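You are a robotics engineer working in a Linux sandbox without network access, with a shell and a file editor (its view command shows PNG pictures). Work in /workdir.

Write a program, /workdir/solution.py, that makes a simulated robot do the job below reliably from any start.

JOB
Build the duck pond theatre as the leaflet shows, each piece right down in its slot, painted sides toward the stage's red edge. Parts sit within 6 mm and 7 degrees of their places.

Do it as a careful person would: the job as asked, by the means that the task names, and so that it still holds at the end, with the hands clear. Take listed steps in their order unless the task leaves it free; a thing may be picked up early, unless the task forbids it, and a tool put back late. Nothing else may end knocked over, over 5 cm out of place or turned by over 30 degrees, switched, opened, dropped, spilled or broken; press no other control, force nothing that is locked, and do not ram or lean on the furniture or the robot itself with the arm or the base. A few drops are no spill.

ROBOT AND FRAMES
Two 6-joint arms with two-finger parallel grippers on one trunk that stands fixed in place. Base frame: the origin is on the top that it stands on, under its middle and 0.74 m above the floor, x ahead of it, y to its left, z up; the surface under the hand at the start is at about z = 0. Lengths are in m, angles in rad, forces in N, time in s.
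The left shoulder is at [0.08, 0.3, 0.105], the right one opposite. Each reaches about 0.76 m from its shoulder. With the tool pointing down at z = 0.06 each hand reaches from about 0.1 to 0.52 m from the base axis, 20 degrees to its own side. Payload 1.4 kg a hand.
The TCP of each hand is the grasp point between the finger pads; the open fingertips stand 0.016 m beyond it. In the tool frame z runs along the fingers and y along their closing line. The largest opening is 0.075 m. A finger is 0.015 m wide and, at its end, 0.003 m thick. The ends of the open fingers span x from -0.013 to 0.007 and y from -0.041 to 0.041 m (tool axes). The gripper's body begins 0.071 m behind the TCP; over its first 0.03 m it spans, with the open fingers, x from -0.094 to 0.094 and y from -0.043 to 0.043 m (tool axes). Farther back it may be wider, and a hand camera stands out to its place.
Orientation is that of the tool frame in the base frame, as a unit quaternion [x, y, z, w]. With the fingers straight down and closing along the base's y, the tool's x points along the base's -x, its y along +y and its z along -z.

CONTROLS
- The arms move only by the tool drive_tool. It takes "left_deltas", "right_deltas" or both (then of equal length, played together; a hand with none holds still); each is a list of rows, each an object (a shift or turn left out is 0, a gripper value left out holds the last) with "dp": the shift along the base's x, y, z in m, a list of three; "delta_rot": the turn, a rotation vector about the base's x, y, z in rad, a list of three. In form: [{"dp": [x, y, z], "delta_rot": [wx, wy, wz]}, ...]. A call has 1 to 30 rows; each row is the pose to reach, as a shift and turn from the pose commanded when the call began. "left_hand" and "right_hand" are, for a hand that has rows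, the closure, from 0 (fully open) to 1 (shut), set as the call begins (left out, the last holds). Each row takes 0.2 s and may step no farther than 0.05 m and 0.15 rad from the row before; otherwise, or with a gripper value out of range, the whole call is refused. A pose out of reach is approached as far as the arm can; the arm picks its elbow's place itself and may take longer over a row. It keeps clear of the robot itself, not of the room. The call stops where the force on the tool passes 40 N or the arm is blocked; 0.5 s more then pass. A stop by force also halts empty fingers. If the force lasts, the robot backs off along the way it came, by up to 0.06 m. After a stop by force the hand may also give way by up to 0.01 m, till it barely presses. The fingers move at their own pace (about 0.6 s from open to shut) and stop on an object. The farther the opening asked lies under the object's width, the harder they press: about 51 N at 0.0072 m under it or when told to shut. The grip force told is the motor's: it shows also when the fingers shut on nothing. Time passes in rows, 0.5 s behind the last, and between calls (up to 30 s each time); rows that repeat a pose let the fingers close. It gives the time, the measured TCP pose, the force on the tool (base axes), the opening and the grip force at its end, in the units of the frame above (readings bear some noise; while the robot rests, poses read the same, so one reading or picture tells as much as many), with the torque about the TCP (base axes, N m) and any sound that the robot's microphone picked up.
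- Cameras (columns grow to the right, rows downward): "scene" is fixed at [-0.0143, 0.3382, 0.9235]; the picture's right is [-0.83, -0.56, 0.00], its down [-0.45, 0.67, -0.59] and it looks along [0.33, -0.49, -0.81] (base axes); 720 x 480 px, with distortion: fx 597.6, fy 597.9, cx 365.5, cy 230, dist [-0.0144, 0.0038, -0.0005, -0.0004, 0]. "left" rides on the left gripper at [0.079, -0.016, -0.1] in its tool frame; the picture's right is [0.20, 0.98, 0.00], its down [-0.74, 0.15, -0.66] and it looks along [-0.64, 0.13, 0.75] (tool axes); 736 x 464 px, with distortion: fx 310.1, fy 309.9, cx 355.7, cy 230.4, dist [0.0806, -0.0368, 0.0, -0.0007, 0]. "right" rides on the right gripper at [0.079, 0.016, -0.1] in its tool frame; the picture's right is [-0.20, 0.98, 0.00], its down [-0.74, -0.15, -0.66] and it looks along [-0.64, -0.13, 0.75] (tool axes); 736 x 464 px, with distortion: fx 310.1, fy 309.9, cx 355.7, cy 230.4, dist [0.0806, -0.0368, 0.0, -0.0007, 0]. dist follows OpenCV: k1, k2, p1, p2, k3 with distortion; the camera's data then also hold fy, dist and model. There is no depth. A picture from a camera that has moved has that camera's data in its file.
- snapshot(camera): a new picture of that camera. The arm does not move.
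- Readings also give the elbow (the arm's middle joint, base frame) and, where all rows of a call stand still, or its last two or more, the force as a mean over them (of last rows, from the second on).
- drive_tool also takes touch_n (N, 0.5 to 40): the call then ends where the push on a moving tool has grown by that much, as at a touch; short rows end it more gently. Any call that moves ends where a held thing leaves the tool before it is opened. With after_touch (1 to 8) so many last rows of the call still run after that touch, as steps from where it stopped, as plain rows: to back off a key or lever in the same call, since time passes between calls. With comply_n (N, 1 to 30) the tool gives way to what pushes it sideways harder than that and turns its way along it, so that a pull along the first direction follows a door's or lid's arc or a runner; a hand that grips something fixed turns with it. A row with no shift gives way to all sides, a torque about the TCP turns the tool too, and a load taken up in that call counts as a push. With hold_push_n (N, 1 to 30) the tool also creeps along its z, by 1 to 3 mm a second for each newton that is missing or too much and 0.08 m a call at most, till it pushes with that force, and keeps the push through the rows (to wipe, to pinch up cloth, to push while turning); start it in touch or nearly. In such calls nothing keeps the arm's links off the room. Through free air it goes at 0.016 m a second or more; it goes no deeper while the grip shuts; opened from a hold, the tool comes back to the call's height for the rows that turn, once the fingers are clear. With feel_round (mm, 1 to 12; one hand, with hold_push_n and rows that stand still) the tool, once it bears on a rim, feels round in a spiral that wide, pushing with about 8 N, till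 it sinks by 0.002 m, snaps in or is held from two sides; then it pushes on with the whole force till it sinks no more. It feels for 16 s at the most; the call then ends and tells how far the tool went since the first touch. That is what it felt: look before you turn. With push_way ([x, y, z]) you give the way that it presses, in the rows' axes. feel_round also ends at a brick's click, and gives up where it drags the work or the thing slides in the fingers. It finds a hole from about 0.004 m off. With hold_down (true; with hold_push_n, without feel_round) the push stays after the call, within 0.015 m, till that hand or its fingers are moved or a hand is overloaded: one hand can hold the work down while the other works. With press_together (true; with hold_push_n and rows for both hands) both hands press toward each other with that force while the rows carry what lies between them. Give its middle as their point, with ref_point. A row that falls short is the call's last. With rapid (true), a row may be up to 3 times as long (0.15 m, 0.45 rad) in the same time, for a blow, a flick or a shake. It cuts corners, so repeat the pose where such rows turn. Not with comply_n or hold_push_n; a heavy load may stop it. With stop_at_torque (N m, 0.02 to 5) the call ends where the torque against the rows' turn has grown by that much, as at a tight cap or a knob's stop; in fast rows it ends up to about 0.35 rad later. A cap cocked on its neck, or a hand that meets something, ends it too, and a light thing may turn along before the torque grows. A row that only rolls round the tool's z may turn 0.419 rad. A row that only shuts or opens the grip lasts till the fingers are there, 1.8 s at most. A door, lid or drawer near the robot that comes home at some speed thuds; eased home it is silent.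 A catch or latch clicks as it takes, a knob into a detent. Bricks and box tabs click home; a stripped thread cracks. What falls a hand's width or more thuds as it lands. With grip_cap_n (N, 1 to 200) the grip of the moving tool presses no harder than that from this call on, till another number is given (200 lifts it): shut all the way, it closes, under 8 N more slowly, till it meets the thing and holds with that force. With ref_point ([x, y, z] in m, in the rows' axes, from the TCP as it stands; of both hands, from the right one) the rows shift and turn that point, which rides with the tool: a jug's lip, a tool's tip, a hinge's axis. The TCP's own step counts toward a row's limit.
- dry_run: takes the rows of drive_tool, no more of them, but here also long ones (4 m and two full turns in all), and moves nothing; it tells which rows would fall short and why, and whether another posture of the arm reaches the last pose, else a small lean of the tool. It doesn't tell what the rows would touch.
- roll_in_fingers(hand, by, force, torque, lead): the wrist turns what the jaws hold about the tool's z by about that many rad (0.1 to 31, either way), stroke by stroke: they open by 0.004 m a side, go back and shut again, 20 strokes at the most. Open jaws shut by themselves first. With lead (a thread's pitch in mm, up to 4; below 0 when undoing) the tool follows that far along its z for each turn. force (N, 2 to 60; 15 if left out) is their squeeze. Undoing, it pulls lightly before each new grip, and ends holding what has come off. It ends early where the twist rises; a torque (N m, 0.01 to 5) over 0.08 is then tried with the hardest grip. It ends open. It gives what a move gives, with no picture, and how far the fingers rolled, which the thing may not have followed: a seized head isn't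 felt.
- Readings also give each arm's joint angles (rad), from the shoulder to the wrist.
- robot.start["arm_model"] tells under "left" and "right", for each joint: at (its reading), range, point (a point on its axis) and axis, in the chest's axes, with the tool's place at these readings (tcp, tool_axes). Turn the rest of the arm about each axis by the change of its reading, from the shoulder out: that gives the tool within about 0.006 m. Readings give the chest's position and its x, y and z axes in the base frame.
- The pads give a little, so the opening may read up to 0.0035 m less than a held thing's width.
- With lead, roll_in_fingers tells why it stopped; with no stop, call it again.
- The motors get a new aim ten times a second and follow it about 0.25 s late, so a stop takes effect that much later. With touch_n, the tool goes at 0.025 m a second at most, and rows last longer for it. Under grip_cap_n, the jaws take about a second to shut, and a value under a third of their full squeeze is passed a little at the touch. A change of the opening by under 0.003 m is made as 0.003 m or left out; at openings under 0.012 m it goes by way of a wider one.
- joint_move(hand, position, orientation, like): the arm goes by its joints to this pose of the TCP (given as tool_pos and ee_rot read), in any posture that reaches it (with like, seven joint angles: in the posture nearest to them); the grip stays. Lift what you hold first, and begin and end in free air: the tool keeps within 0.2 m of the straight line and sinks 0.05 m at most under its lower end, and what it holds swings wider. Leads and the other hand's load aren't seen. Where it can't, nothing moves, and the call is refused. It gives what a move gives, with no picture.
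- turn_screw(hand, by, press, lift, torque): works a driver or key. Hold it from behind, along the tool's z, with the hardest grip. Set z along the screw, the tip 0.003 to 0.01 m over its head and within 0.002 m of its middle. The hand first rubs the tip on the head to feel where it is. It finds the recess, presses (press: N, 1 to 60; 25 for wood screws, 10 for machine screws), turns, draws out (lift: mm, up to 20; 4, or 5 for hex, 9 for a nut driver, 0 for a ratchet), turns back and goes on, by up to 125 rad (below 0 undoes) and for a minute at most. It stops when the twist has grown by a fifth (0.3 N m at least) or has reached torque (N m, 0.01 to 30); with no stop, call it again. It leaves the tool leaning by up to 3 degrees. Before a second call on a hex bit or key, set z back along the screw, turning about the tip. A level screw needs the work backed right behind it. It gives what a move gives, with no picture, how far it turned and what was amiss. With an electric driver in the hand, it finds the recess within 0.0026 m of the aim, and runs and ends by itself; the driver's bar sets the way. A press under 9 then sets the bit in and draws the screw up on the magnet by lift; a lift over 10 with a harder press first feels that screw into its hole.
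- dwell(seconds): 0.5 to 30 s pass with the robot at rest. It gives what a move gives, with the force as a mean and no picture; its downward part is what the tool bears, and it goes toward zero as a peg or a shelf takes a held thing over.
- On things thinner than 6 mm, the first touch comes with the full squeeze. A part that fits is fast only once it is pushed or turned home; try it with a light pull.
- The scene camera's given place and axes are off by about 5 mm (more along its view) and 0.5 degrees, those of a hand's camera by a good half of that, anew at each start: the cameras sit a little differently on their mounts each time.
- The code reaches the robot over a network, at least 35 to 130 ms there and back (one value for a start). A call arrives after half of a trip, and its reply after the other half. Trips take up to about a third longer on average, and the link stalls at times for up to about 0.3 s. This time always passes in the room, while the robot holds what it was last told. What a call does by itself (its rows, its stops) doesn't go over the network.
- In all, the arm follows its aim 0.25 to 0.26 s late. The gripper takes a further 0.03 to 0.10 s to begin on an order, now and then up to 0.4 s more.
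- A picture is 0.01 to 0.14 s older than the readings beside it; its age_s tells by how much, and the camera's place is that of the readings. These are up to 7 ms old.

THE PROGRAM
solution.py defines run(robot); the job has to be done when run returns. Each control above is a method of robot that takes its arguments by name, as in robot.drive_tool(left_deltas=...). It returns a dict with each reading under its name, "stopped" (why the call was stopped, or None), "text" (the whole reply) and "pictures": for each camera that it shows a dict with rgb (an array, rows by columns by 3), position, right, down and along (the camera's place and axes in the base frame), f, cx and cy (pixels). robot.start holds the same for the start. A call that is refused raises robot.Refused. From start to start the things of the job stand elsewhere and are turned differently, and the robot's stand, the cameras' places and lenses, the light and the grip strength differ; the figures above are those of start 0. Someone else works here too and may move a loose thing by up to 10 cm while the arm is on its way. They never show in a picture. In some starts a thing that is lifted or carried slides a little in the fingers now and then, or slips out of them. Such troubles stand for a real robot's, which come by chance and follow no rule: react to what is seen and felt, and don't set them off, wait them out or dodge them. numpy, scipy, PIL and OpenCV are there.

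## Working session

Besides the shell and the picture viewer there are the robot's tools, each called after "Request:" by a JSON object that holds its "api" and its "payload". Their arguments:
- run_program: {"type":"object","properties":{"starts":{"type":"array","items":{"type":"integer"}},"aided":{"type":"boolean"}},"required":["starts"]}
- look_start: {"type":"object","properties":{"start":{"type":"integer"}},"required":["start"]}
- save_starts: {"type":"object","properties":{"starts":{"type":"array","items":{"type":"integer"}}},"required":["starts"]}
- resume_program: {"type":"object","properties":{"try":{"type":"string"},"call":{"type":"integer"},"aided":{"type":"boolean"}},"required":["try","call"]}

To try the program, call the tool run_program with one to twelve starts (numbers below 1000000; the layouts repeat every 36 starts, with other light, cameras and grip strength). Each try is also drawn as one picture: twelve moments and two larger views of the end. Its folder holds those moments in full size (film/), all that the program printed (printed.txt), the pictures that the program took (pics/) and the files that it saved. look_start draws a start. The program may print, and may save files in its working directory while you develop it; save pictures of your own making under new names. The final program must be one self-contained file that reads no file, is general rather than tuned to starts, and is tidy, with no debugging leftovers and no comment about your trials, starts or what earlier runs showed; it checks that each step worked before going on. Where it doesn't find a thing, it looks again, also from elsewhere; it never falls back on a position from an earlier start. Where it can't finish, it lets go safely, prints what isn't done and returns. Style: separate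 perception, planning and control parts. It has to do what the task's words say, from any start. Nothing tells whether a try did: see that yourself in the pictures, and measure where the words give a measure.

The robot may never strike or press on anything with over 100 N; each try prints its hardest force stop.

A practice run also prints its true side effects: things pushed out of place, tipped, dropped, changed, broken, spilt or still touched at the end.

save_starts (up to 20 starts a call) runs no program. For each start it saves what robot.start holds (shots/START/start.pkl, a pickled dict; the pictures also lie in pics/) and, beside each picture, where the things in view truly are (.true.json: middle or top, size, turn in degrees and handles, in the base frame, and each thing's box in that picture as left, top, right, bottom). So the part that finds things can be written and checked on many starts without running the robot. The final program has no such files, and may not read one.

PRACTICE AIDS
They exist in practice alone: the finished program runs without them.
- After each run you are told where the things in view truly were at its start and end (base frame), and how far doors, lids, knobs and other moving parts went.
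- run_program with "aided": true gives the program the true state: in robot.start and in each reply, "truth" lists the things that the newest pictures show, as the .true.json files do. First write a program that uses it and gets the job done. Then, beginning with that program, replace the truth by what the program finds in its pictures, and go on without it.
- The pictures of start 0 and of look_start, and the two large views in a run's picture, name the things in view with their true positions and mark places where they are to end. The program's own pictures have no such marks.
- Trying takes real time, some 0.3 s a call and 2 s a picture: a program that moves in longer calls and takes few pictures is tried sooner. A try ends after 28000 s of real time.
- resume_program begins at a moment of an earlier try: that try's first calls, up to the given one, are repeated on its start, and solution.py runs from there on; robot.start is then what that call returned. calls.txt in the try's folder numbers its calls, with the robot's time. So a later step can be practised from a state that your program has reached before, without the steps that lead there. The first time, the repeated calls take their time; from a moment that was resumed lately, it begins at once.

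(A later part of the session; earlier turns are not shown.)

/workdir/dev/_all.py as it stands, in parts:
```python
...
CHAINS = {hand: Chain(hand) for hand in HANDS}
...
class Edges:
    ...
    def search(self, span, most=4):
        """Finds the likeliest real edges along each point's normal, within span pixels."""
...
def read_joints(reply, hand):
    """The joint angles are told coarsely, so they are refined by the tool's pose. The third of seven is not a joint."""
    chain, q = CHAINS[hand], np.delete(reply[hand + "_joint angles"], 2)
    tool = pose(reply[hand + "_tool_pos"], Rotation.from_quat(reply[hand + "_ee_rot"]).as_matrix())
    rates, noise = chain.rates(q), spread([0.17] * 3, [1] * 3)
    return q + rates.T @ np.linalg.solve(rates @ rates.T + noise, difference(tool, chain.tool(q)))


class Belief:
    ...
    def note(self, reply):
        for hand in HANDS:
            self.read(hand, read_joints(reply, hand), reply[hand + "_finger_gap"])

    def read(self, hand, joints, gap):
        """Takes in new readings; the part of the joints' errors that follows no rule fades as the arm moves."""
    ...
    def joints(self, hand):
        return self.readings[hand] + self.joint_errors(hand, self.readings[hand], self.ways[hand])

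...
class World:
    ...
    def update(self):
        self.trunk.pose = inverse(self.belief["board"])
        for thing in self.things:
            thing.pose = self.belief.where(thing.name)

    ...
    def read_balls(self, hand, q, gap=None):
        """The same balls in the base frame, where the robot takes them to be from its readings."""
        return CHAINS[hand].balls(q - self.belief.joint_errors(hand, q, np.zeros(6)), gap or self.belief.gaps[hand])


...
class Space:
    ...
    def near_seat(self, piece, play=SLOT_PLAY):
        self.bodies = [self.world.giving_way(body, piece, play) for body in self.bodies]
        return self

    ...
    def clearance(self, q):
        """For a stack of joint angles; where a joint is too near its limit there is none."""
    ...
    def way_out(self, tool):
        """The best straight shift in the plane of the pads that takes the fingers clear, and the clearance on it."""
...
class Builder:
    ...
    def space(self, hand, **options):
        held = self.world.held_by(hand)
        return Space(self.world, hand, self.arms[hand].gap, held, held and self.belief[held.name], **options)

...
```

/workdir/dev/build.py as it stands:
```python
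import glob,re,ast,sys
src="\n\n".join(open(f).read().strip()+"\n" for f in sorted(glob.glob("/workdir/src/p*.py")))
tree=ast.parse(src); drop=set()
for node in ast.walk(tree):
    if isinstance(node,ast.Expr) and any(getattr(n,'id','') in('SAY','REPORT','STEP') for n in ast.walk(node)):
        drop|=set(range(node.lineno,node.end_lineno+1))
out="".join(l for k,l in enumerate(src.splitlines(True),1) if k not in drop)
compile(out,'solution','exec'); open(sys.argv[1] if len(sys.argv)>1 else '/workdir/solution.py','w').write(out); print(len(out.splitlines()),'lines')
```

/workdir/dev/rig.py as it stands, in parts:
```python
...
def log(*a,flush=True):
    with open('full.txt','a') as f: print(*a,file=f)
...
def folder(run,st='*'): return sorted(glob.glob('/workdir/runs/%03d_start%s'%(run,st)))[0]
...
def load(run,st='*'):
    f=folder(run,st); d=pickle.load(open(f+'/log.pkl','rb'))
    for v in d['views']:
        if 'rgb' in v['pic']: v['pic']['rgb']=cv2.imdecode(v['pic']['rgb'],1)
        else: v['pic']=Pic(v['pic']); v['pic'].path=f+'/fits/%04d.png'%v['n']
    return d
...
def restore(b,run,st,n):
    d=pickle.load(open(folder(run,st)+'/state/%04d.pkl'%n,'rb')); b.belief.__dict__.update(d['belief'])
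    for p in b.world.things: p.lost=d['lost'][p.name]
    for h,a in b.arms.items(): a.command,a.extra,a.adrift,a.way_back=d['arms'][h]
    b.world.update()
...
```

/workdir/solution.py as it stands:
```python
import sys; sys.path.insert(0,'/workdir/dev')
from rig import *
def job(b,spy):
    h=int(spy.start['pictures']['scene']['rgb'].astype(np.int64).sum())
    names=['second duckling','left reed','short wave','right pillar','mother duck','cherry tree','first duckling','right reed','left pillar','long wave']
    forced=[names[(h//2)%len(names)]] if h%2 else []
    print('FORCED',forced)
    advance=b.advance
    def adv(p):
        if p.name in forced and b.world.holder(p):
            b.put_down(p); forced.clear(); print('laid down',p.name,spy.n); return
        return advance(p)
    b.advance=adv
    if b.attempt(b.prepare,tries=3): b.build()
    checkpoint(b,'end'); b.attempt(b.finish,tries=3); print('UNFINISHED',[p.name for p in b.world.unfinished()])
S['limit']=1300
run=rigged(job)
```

View /workdir/pics/a.png

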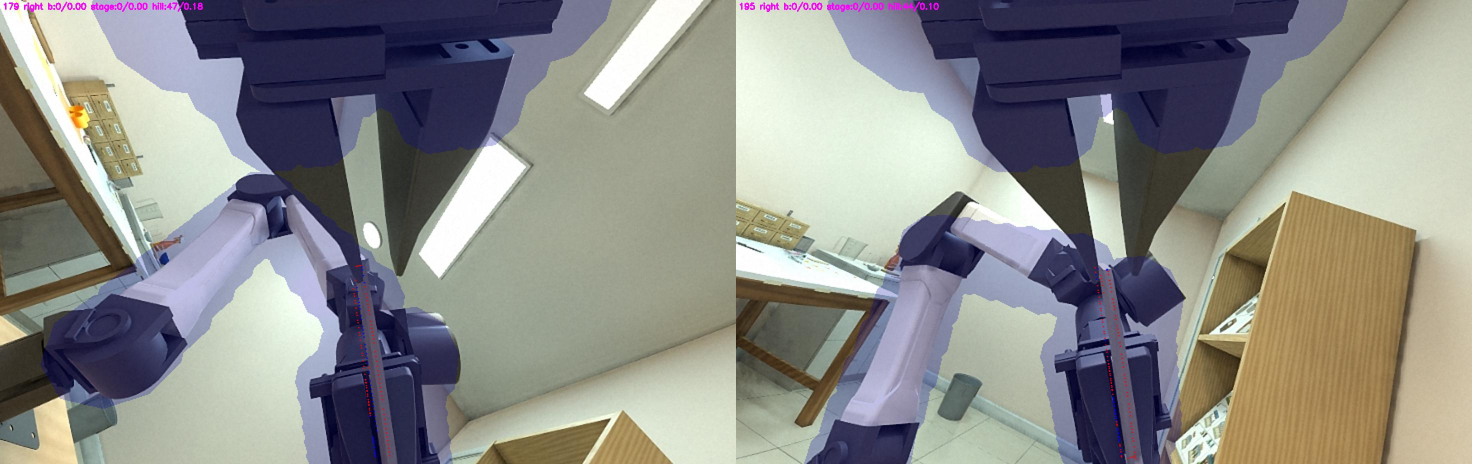

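```bash
cd /workdir; sed -n '650,670p' runs/032_start936022/full.txt | cut -c1-150; sed -n '1,135p' src/p7_plan.py
```

```text
  [491] settle [  0.4  -0.6  -0.8 -27.4   7.3   1.5] 1.16>0.78 [ 2.6  0.   0.  -2.9  0.   0. ]
    look 492 right b:365/0.99 stage:333/0.85 left :134/0.82 [-0.3 0.3 -0.1 1.9 -0.3 0.2] [-0. -0.  0.  0.3 0.1 0.9] [-0.2 0.4 0.1 0.8 -1.1 0.8]
    look 492 right b:365/0.99 stage:332/0.85 left :132/0.84 J:left  [-0.3 0.3 -0.1 1.9 -0.2 0.2] [-0. -0.  0.  0.3 0.1 0.9] [-0.2 0.4 0.3 2.2 -1.5 1.2
    look 492 right b:365/0.99 stage:330/0.84 left :135/0.81 J:left  [-0.3 0.3 -0.1 1.8 -0.3 0.2] [-0. -0.  0.  0.3 0.1 0.9] [-0.4 -0.8 -0. -9.7 -0.5 0
  [492] lined [  0.2  -0.1  -0.7 -26.5   6.3   2.2] 1 [-0.1 -0.2 -1.  -3.5  1.6 -0.1]
  [493] plunged [0.5 0.1 6.8 0.6 0.1 7.6] 0
    look 495 left b:324/0.99 stage:331/0.94 left :149/0.98 [ 0.  0. -0.  0.2 0. -0.4] [-0.1 0.2 0.  0. -0.3 0.3] [-0.1 -0.4 -0.3 -2.8 -0.6 -1.8]
    look 496 right b:362/0.99 stage:362/0.83 left :138/0.77 [-0.2 0.  0.1 -1.7 -0.1 1.8] [-0.1 -0.1 0.  0.2 0.5 0.7] [-0.2 0.2 0.2 1.6 -1.1 1.4]
    look 496 right b:362/0.99 stage:362/0.84 left :139/0.78 J:left  [-0.2 -0.  0.1 -1.6 -0.  1.8] [-0.1 -0.1 0.  0.2 0.5 0.7] [-0.1 0.8 1.1 12.3 -3.1 
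    look 496 right b:362/0.99 stage:363/0.83 left :138/0.77 J:left  [-0.2 -0.  0.1 -1.6 -0.  1.8] [-0.1 -0.1 0.  0.2 0.5 0.7] [-0.1 1.  1.1 14.6 -3.4 
  [496] sunk [ 0.2 -0.5 -0.2  0.2 -0.5 -0.1] True -0.0017287434817141877
!! 498 drive_tool None ['right hand out of reach, approached as far as the arm can: row 8 (row 8: the arm would meet the other arm; short by 0.006 m a
A step failed: the right arm stopped: out of reach
!! 501 drive_tool None ['right hand out of reach, approached as far as the arm can: row 8 (row 8: the arm would meet the other arm; short by 0.008 m a
A step failed: the right arm stopped: out of reach
!! 504 drive_tool None ['right hand out of reach, approached as far as the arm can: row 6 (row 6: the arm would meet the other arm; short by 0.005 m a
A step failed: the right arm stopped: out of reach
== [504] right pillar t=1190 cpu=221
  [505] grasp right pillar right [ 0.   0.3 -0.9] [ 0.  -6.  21.3] 0.01
    look 510 right b:537/0.92 stage:0/0.00 right:113/0.60 [ 0.5 0.1 -0.6 -0.  1.9 -0.7] [ 0. 0. 0. 0. 0. -0.] [ 0.  0.  0.2 -0.3 0.2 7.6]
    look 510 right b:537/0.92 stage:0/0.00 right:109/0.60 J:right [ 0.5 0.1 -0.6 -0.1 2. -0.7] [ 0. 0. 0. 0. 0. -0.] [-0.  0.  1.5 -2.8 5.2 0.5]
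# ======================================================================================
# Planning
# ======================================================================================


def other(hand):
    return HANDS[hand == "left"]


def nearest(bodies, centres, radii, horizon=0.04):
    """For each set of balls the least distance to the bodies, up to the horizon."""
    points, radii = centres.reshape(-1, 3).T.copy(), np.broadcast_to(radii, centres.shape[:-1]).ravel()
    least = np.full(len(radii), horizon)

    def near(local, low, high, chosen):
        return np.maximum(low[:, None] - local, local - high[:, None]).max(0) - radii[chosen] < least[chosen]

    for body in bodies:
        local = body.pose[:3, :3].T @ (points - body.pose[:3, 3:])
        some = np.flatnonzero(near(local, body.shape.low, body.shape.high, np.s_[:]))
        for solid, box in zip(body.shape.solids, body.shape.boxes) if len(some) else ():
            few = some[near(local.take(some, 1), *box, some)]
            if len(few):
                least[few] = np.minimum(least[few], solid.distance(local.take(few, 1).T) - radii[few])
    return least.reshape(centres.shape[:-1]).min(-1)


def between(first, first_radii, second, second_radii):
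    """The least distance between two sets of balls, or between those of each pair in two stacks of sets."""
    if first.ndim == 3:
        pairs = zip(first, np.broadcast_to(second, (len(first), *second.shape[-2:])))
        return np.array([between(a, first_radii, b, second_radii) for a, b in pairs])
    return ((cdist(first, second) - second_radii).min(1) - first_radii).min()


class Space:
    """The room that one arm has, with a certain gap between its fingers and perhaps a piece between them."""
    LEAST_MARGIN = 0.045

    def __init__(self, world, hand, gap, held=None, grip=None, without=(), extra=(), alone=False):
        self.world, self.hand, self.gap = world, hand, gap
        self.chain, self.stand = CHAINS[hand], world.belief.stand(hand)
        self.bodies = [*extra] + [body for body in world.obstacles() if body is not held and body not in without]
        self.load = None if held is None else carry(grip, held.shape.points[held.shape.rank < 0.12])
        self.errors = world.belief.joint_errors(hand, world.belief.readings[hand], np.zeros(6))
        self.rivals = []
        if not alone:
            self.beside(world.belief.joints(other(hand)))

    def beside(self, q, gap=None):
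        """Keeps clear of the other arm at these joint angles, in truth and as the robot reckons it."""
        rival = other(self.hand)
        self.rivals.append((self.world.arm_balls(rival, q, gap), self.world.read_balls(rival, q, gap)))
        return self

    def near_seat(self, piece, play=SLOT_PLAY):
        self.bodies = [self.world.giving_way(body, piece, play) for body in self.bodies]
        return self

    def balls(self, q):
        return carry(self.stand, self.chain.balls(q, self.gap))

    def solve(self, tool):
        return self.chain.solve(inverse(self.stand) @ tool)

    def tool(self, q):
        return self.stand @ self.chain.tool(q)

    def margin(self, q):
        return np.minimum(self.chain.margin(q), self.chain.margin(q - self.errors))

    def clearance(self, q):
        """For a stack of joint angles; where a joint is too near its limit there is none."""
        reached = self.margin(q) > self.LEAST_MARGIN
        result, q = np.full(len(q), -1.0), q[reached]
        if len(q):
            centres, radii = self.balls(q), self.chain.radii
            if self.load is not None:
                centres = np.concatenate([carry(self.tool(q), self.load), centres], 1)
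                radii = np.r_[np.full(len(self.load), MM), radii]
            least = nearest(self.bodies, centres[:, :-5], radii[:-5])
            least = np.minimum(least, 2 * (between(centres[:, :-15], radii[:-15], centres[:, -9:], radii[-9:]) - 0.012))
            for true, read in self.rivals:
                apart = between(centres, radii, true, self.chain.berth)
                near = apart < 0.08
                own = self.world.read_balls(self.hand, q[near], self.gap)
                reckoned = between(own, self.chain.radii, read, self.chain.berth)
                least[near] = np.min([least[near], apart[near], reckoned - 0.003], 0)
            result[reached] = least
        return result

    def line(self, tool, shift, step=0.004):
        """Joint angles along a straight shift of the tool."""
        count = int(np.ceil(np.linalg.norm(shift) / step))
        return self.solve(shifted(tool, np.linspace(0, 1, count + 1)[:, None] * shift))

    def depth(self, tool):
        """How far the tool can sink before it touches, up to 0.015 m."""
        return MM * np.cumprod(self.clearance(self.line(tool, -0.015 * UP, MM)) > 0).sum()

    def way_out(self, tool):
        """The best straight shift in the plane of the pads that takes the fingers clear, and the clearance on it."""
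        best = (-np.inf, None, -1)
        for angle in np.radians([0, 20, -20, 40, -40, 65, -65, 90, -90]):
            way = tool[:3, :3] @ (np.sin(angle), 0, -np.cos(angle))
            clearances = self.clearance(self.line(tool, 0.1 * way, 0.005))
            for end in range(3, len(clearances)):
                least = clearances[:end + 1].min()
                if clearances[end] > 0.0105 and least > -0.002:
                    score = min(least, 0.004) * 1000 - 0.4 * abs(angle) - 0.08 * end + 70 * min(clearances[end], 0.018)
                    best = max(best, (score, 0.005 * end * way, least), key=lambda option: option[0])
        return best[1:]


class Router:
    """Finds paths in joint space that keep more room the farther they are from their ends."""
    ROOM = 0.018
    WEIGHTS = np.array([0.45, 0.45, 0.35, 0.26, 0.2, 0.12])

    def __init__(self, space, start, goal, rng):
        self.space, self.rng, self.ends = space, rng, np.array([start, goal])
        space.LEAST_MARGIN = min(space.LEAST_MARGIN, space.margin(self.ends).min() - 0.005)
        self.at_ends = np.maximum(space.clearance(self.ends), (-0.03, -0.004))

    def length(self, step):
        return np.linalg.norm(step * self.WEIGHTS, axis=-1)

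    def free(self, a, b):
        q = np.linspace(a, b, int(self.length(b - a) / 0.006) + 2)
        needed = np.minimum(self.room, (self.at_ends - 0.0015 + 0.12 * self.length(q[:, None] - self.ends)).min(1))
        return all((self.space.clearance(q[part]) >= needed[part]).all() for part in (np.s_[3::6], np.s_[:]))

    def route(self):
        for self.room in (self.ROOM, self.ROOM / 2):
            path = list(self.ends) if self.free(*self.ends) else self._grown()
```

```bash
cd /workdir; cat > dev/t91.py <<'E'
import sys; sys.path.insert(0,'/workdir/dev')
from rig import *
import re
d=load(32,936013); log_=d['log']; txt=open(folder(32,936013)+'/full.txt').read()
cmd={v['n']:v['commands']['left'] for v in d['views']}
prev=None
for n,(name,kw,r) in enumerate(log_,1):
    if n>100: break
    if name=='snapshot': continue
    q=read_joints(r,'left'); m=re.search(r'\[%d\] settle .*> ?[\d.]+ (\[.*\])'%n,txt)
    if m and n>44:
        c=cmd.get(n+1)
        print(n,'want',m.group(1).ljust(40),'got',np.round((q-prev)*1000,1),'cmd-q',None if c is None else np.round((c-q)*1000,1))
    prev=q
print(q,CHAINS['left'].load(q))
E
python3 dev/t91.py
```

```text
48 want [-11.3   0.  -18.9  13.6 -10.4   3.3]    got [-13.    1.8 -25.8  22.   -7.    2.2] cmd-q [-0.4 -3.8  3.6 -9.5 -4.1 -0.5]
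51 want [  5.9  11.7 -16.7   0.    0.    0. ]    got [ 4.2 13.7 -0.2 -7.2  2.   0.3] cmd-q [  1.5  -3.3 -17.7   4.9  -2.7  -0.3]
53 want [ 0.  -5.7 -8.4  0.   0.   5.6]          got [ 0.3 -8.6  2.5  1.6 -1.5  3. ] cmd-q [ -0.3   0.8 -14.1  -3.9   0.8   1.5]
55 want [  0.    4.5 -13.    0.    0.    0. ]    got [ 0.3  6.2 -7.8  0.4  1.1 -0.6] cmd-q [ -0.3  -2.6 -10.4  -2.7  -1.8   0.6]
57 want [ 0.   0.  -7.2  0.   0.   2.7]          got [  0.8   3.5 -30.   12.6   0.6   2.7] cmd-q [ -0.8  -5.5  15.5 -14.9  -1.3  -0.1]
59 want [0.  6.4 3.5 0.  0.  0. ]                got [ -1.2  19.5 -14.    8.5  -0.    0.1] cmd-q [  1.2 -14.7  12.2 -10.8  -0.7  -0.1]
61 want [ 0.  -3.8  0.   0.   0.   4.9]          got [ 0.3  7.  -9.6 11.  -0.4  2.5] cmd-q [ -0.3 -14.3   7.6 -13.3  -0.3   2.3]
63 want [ 0.8  0.  -7.6  0.   0.   0. ]          got [  1.1  -1.9 -11.5   9.9   0.6   0.6] cmd-q [  0.2  -0.1   0.7 -12.2  -1.3  -0.6]
65 want [ 1.9  0.   0.  -8.1  0.  -6.2]          got [ -0.5  -0.2  21.  -12.    1.4  -5.5] cmd-q [  2.7  -1.8 -23.    0.8  -2.1   0.1]
70 want [  0.    0.    0.  -18.5  -7.5   0. ]    got [ 0.4 -2.2 -0.  -5.5 -5.1  0.4] cmd-q [ -0.4   0.2  -2.  -14.5  -4.4  -0.4]
76 want [  0.   17.7 -27.3   0.    0.    3.9]    got [  0.7  13.4 -21.    4.2   0.2   2.4] cmd-q [-0.7 -1.4 -7.9 -6.5 -0.9  2. ]
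78 want [  0.    8.2 -11.6   0.    0.    0. ]    got [ 0.3  5.   4.1 -1.7 -4.4  0. ] cmd-q [ -0.3  -0.7 -19.4  -0.6   3.7  -0. ]
80 want [  0.    0.  -12.    0.    0.   -7.2]    got [-0.1 -0.7 -7.6  4.9 -0.4 -7. ] cmd-q [  0.1  -1.3 -10.1  -7.2  -0.3   0.9]
82 want [  0.    5.8 -12.9   0.    0.    0. ]    got [  0.7  12.1 -15.2   2.4  -1.9  -0.7] cmd-q [-0.7 -8.9 -5.1 -4.7  1.2  0.7]
84 want [ 0.  -5.1  0.   0.   0.  -3.8]          got [ 1.2 -0.3 -8.7  8.3 -0.2 -2.4] cmd-q [ -1.2  -9.4   6.7 -10.6  -0.5  -0.4]
86 want [-1.3  0.  -4.3  0.   0.   0. ]          got [ 0.2  0.8 -5.   3.5  0.   0.2] cmd-q [ 0.7 -2.8 -5.8 -5.8 -0.7 -0.2]
88 want [-1.7  5.9 -7.5  0.   0.   5. ]          got [ -0.3   8.1 -20.3   8.9  -2.5   4.1] cmd-q [ -0.3  -8.8   6.6 -11.2   1.8   1.3]
90 want [-2.6  4.5  0.   0.   0.   0. ]          got [-0.8  0.6 -0.9  6.2 -0.2  0.4] cmd-q [-1.2 -3.6 -1.1 -8.5 -0.5 -0.4]
95 want [  0.    0.    0.  -21.6   3.8   5.1]    got [  0.7   2.7   3.2 -15.1   3.7   6.6] cmd-q [ -0.7  -4.7  -5.2 -10.   -2.9  -0.8]
98 want [-5.1  0.  -6.   0.   0.  -7.9]          got [ -2.4   1.6 -10.9   9.2  -0.7  -9.3] cmd-q [ -1.9  -3.6   0.6 -11.5  -0.    1.5]
100 want [-1.8  6.6 -9.9  0.   0.   0. ]          got [-3.2 11.  -4.3  6.6  0.8  0.5] cmd-q [  0.5 -10.2  -7.8  -8.9  -1.5  -0.5]
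[ 0.9062  0.7116  0.7397  1.0651  1.166  -0.5308] [-0.     10.2914  5.3868  0.7546  0.1129  0.0006]
```

```bash
cd /workdir; cat > dev/t92.py <<'E'
import glob,re,collections,sys
for run in sys.argv[1:]:
  for f in sorted(glob.glob('runs/%s_start*/full.txt'%run)):
    piece=None; out=collections.Counter(); pl=collections.Counter(); tr=[]
    for l in open(f):
        m=re.match(r'== \[\d+\] (.*) t=',l)
        if m: piece=m.group(1)
        m=re.search(r'lined \[.*?\] (\d)',l)
        if m: tr.append(int(m.group(1))); out[piece]+=m.group(1)=='8'
        if 'plunged' in l: pl[piece]+=1
    print(f[5:20],'trims %.1f'%(sum(tr)/max(1,len(tr))),'maxed',{k:v for k,v in out.items() if v},'plunges',{k:v for k,v in pl.items() if v>1})
E
python3 dev/t92.py 027 028 029 032 | cut -c1-200
```

```text
027_start226/fu trims 2.7 maxed {'arch': 1} plunges {'sun': 2}
027_start334/fu trims 3.4 maxed {'arch': 2} plunges {'sun': 2, 'arch': 3}
027_start370/fu trims 2.7 maxed {} plunges {'sun': 2}
027_start406/fu trims 2.7 maxed {} plunges {'sun': 2}
027_start442/fu trims 2.9 maxed {'sky': 1} plunges {'sun': 2}
027_start500013 trims 2.6 maxed {'arch': 1} plunges {'sky': 2, 'sun': 2}
027_start500024 trims 3.2 maxed {'arch': 1} plunges {'sun': 2}
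027_start500030 trims 2.4 maxed {} plunges {'sun': 2}
027_start500035 trims 2.6 maxed {} plunges {'sun': 2}
027_start500087 trims 2.8 maxed {'hill': 1} plunges {'sun': 2}
028_start478/fu trims 5.0 maxed {'hill': 1} plunges {}
028_start514/fu trims 3.7 maxed {'arch': 1} plunges {'arch': 6}
028_start550/fu trims 3.6 maxed {'arch': 1} plunges {}
028_start586/fu trims 2.6 maxed {} plunges {}
028_start622/fu trims 3.5 maxed {'arch': 1} plunges {'arch': 4}
028_start658/fu trims 3.4 maxed {'arch': 1} plunges {}
028_start694/fu trims 2.8 maxed {} plunges {}
028_start730/fu trims 4.8 maxed {'arch': 3} plunges {'arch': 5}
029_start699990 trims 3.1 maxed {} plunges {'sun': 2}
029_start699993 trims 2.3 maxed {} plunges {'sun': 2}
029_start699997 trims 3.1 maxed {'sky': 1, 'arch': 1} plunges {'sky': 2, 'sun': 2}
029_start699999 trims 2.8 maxed {} plunges {'sun': 2}
029_start700000 trims 2.9 maxed {} plunges {'sun': 2}
029_start700005 trims 2.6 maxed {} plunges {'sun': 2}
029_start700009 trims 2.9 maxed {'arch': 1} plunges {'sun': 2, 'arch': 2}
029_start700010 trims 3.4 maxed {'cherry tree': 1, 'arch': 1} plunges {'sun': 2, 'arch': 2}
029_start700012 trims 3.5 maxed {'sky': 1} plunges {'sun': 2}
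032_start936000 trims 2.5 maxed {'cherry tree': 1} plunges {'sun': 2}
032_start936002 trims 2.3 maxed {} plunges {'sun': 2}
032_start936004 trims 2.6 maxed {} plunges {'sun': 2}
032_start936009 trims 2.7 maxed {} plunges {'sun': 2, 'arch': 2}
032_start936012 trims 3.1 maxed {'arch': 1} plunges {'sun': 2}
032_start936013 trims 3.8 maxed {'sky': 5, 'arch': 1} plunges {'sky': 7, 'sun': 2, 'arch': 2}
032_start936021 trims 3.8 maxed {'sky': 1, 'cherry tree': 1} plunges {'sky': 2, 'sun': 2}
032_start936022 trims 3.0 maxed {} plunges {'sun': 2}
032_start936026 trims 2.7 maxed {} plunges {'sun': 2}
032_start936028 trims 2.9 maxed {} plunges {'sun': 2, 'arch': 2}
032_start936034 trims 3.6 maxed {} plunges {'sun': 2}
032_start936035 trims 2.1 maxed {} plunges {'sun': 2, 'arch': 2}
```

```bash
cd /workdir; cat > dev/t93.py <<'E'
import sys; sys.path.insert(0,'/workdir/dev')
from rig import *
import re
rows=collections.defaultdict(list); seqs=[]
for f in sorted(glob.glob('/workdir/runs/02[789]_start*')+glob.glob('/workdir/runs/032_start*')):
    try: L=pickle.load(open(f+'/log.pkl','rb'))['log']
    except Exception: continue
    piece=None; ev={}
    for l in open(f+'/full.txt'):
        m=re.match(r'== \[\d+\] (.*) t=',l)
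        if m: piece=m.group(1)
        m=re.search(r'\[(\d+)\] settle .*> ?[\d.]+ \[(.*)\]',l)
        if m: ev[int(m.group(1))]=(piece,np.array(m.group(2).split(),float))
    prev=None; last=None
    for n,(name,kw,r) in enumerate(L,1):
        if name=='snapshot': continue
        if n in ev and prev is not None:
            h='left' if 'left_deltas' in kw else 'right'; p,s=ev[n]; q=read_joints(r,h); d=(q-read_joints(prev,h))*1000
            held=0.0015<r[h+'_finger_gap']<0.0145 and r[h+'_gripper_force']>10
            g=p if held and p in('sky','arch','hill') else 'other'
            rows[g].append((s,d,CHAINS[h].load(q),last if last and last[0]==n-2 else None)); last=(n,s,d)
        prev=r
for g,R in rows.items():
    s=np.array([r[0] for r in R]); d=np.array([r[1] for r in R]); e=d-s
    print(g,len(R))
    print('  rest  mean',np.round([e[s[:,j]==0,j].mean() for j in range(6)],1),'sd',np.round([e[s[:,j]==0,j].std() for j in range(6)],1))
    print('  moved mean',np.round([e[s[:,j]!=0,j].mean() for j in range(6)],1),'sd',np.round([e[s[:,j]!=0,j].std() for j in range(6)],1))
    c=[]
    for j in range(6):
        P=np.array([(r[3][2][j],r[1][j]) for r in R if r[3] and r[0][j]==0 and r[3][1][j]==0]); c.append((P[:,0]@P[:,1])/(P[:,0]@P[:,0]))
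    print('  rest creep carry-over',np.round(c,2))
    k=(s[:,2]!=0)&(s[:,3]==0); print('  wrist creep when elbow swings %.1f sd %.1f; else %.1f sd %.1f'%(e[k,3].mean(),e[k,3].std(),e[~k&(s[:,3]==0),3].mean(),e[~k&(s[:,3]==0),3].std()))
E
python3 dev/t93.py
```

```text
other 1472
  rest  mean [-0.2 -0.2 -0.1 -0.6 -0.1 -0.1] sd [1.4 2.3 3.7 3.6 1.2 1. ]
  moved mean [-0.4  0.8  0.8 -1.1 -0.9 -0.1] sd [3.4 4.  9.8 5.4 3.5 2.4]
  rest creep carry-over [ 0.27 -0.13  0.27  0.13  0.11 -0.2 ]
  wrist creep when elbow swings -1.3 sd 4.9; else -0.2 sd 2.2
sky 215
  rest  mean [ 0.2  0.2  1.2  1.9  0.1 -0. ] sd [1.  1.  4.2 3.9 1.3 1.1]
  moved mean [ 0.4  2.4  1.8  5.7  9.6 -0.1] sd [1.8 4.8 9.9 6.6 5.  2.7]
  rest creep carry-over [-0.09 -0.23  0.32  0.33 -0.04 -0.32]
  wrist creep when elbow swings 2.6 sd 4.4; else 1.0 sd 2.8
hill 142
  rest  mean [ 0.  -0.1  0.1 -0.5 -0.3 -0.1] sd [1.1 0.5 1.1 1.2 1.  0.7]
  moved mean [ 0.1  2.2 -2.2 -1.  -0.7  0.1] sd [1.9 2.8 5.6 3.7 4.1 1.6]
  rest creep carry-over [ 0.17 -0.3  -0.11  0.59 -0.21 -0.06]
  wrist creep when elbow swings -1.2 sd 1.5; else -0.5 sd 1.1
arch 339
  rest  mean [-1.   0.5  0.   0.9 -1.   0.1] sd [2.8 1.8 1.  1.8 2.5 0.8]
  moved mean [-0.7  2.2  1.5  6.   0.2 -0.1] sd [2.9 4.2 5.6 4.5 4.8 2.8]
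  rest creep carry-over [-0.06 -0.11  0.12  0.42  0.76 -0.44]
  wrist creep when elbow swings 1.3 sd 2.2; else 0.7 sd 1.6
```

```bash
cd /workdir; cat > dev/t94.py <<'E'
import sys; sys.path.insert(0,'/workdir/dev')
import lib
from rig import *
lib.SAY=lambda *a:0
d=load(32,936022); L=d['log']
class R:
    Refused=Exception; start=L[496][2]
b=Builder(R()); restore(b,32,936022,504); be=b.belief
for n in (497,498,501,504):
    r=L[n-1][2]; be.note(r); b.world.update(); p=b.world.pieces['left pillar']
    sp=b.space('right').near_seat(p); sp.LEAST_MARGIN=0.01; q=be.joints('right')
    own=b.world.read_balls('right',q); riv=b.world.read_balls('left',be.joints('left'))
    D=cdist(own,riv)-CHAINS['left'].berth-CHAINS['right'].radii[:,None]; i,j=np.unravel_index(D.argmin(),D.shape)
    print(n,L[n-1][0],'clear',sp.clearance(q[None]),'alone',b.space('right',alone=True).clearance(q[None]),'way',sp.way_out(b.arms['right'].tool),'reck',D.min(),i-len(own),j-len(riv),r['right_tool_pos'],b.space('left',alone=True).clearance(be.joints('left')[None]))
E
python3 dev/t94.py
```

```text
497 drive_tool clear [0.0025] alone [0.0025] way (array([0.0002, 0.0407, 0.0193]), np.float64(0.0024671638886922015)) reck 0.049727287051259936 -173 -123 [0.1953, -0.0466, 0.1266] [0.0199]
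498 drive_tool clear [0.0073] alone [0.0073] way (array([0.    , 0.005 , 0.0141]), np.float64(0.0073043945200789995)) reck 0.020631533935176943 -86 -59 [0.1953, -0.0125, 0.1267] [0.0199]
501 drive_tool clear [0.0091] alone [0.0091] way (array([0.0002, 0.0051, 0.0141]), np.float64(0.009092264003643078)) reck 0.018589864235983196 -86 -55 [0.1931, -0.0121, 0.1375] [0.02]
504 drive_tool clear [0.0072] alone [0.0072] way (array([0.0002, 0.0053, 0.014 ]), np.float64(0.007229465654021732)) reck 0.020943917553602767 -86 -55 [0.1916, -0.0162, 0.1339] [0.0201]
```

```bash
cd /workdir; python3 dev/build.py; python3 dev/unused.py solution.py; awk 'length>120' solution.py; diff solution.py dev/final_030.py; cp solution.py dev/final_033.py; grep -n "SAY\|REPORT\|STEP(\|open(" solution.py
```

```text
2864 lines
unused def run 2858
887,892d886
<     def reject(self, bodies):
<         """Counts the edges that these bodies have met as those of something else."""
<         for edges in self.sets:
<             if edges.body in bodies:
<                 edges.misses[:] = np.inf
< 
1346,1354d1339
<     def is_possible(self, thing):
<         """Whether it can be at its pose: not in the place of another piece, which may look the same,
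<         and between the fingers if it is held."""
<         others = [piece for piece in self.pieces.values() if piece is not thing and not piece.lost]
<         if any(np.linalg.norm(piece.middle - thing.middle) < 0.008 for piece in others):
<             return False
<         hand = self.holder(thing)
<         return not hand or thing.shape.distance(carry(inverse(thing.pose) @ self.belief.tool(hand), PAD)).min() < 0.01
< 
1492c1477
<         fit.refine().reject([thing for thing in things if not self.world.is_possible(thing)])
---
>         fit.refine()
1552,1553c1537
<             fit.refine().reject([] if world.is_possible(thing) else [thing])
<             count, share = fit.support()
---
>             count, share = fit.refine().support()
2838,2840c2822,2823
<         """Builds the pieces in, and mends what a last look from both sides finds amiss.
<         A held piece with which one step after another fails is laid down, to be found and taken afresh."""
<         steps, failures = collections.Counter(), 0
---
>         """Builds the pieces in, and mends what a last look from both sides finds amiss."""
>         steps = collections.Counter()
2846,2847c2829
<             stuck = failures % 6 == 5 and self.world.holder(piece)
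<             failures = 0 if self.attempt(self.put_down if stuck else self.advance, piece) else failures + 1
---
>             self.attempt(self.advance, piece)
```

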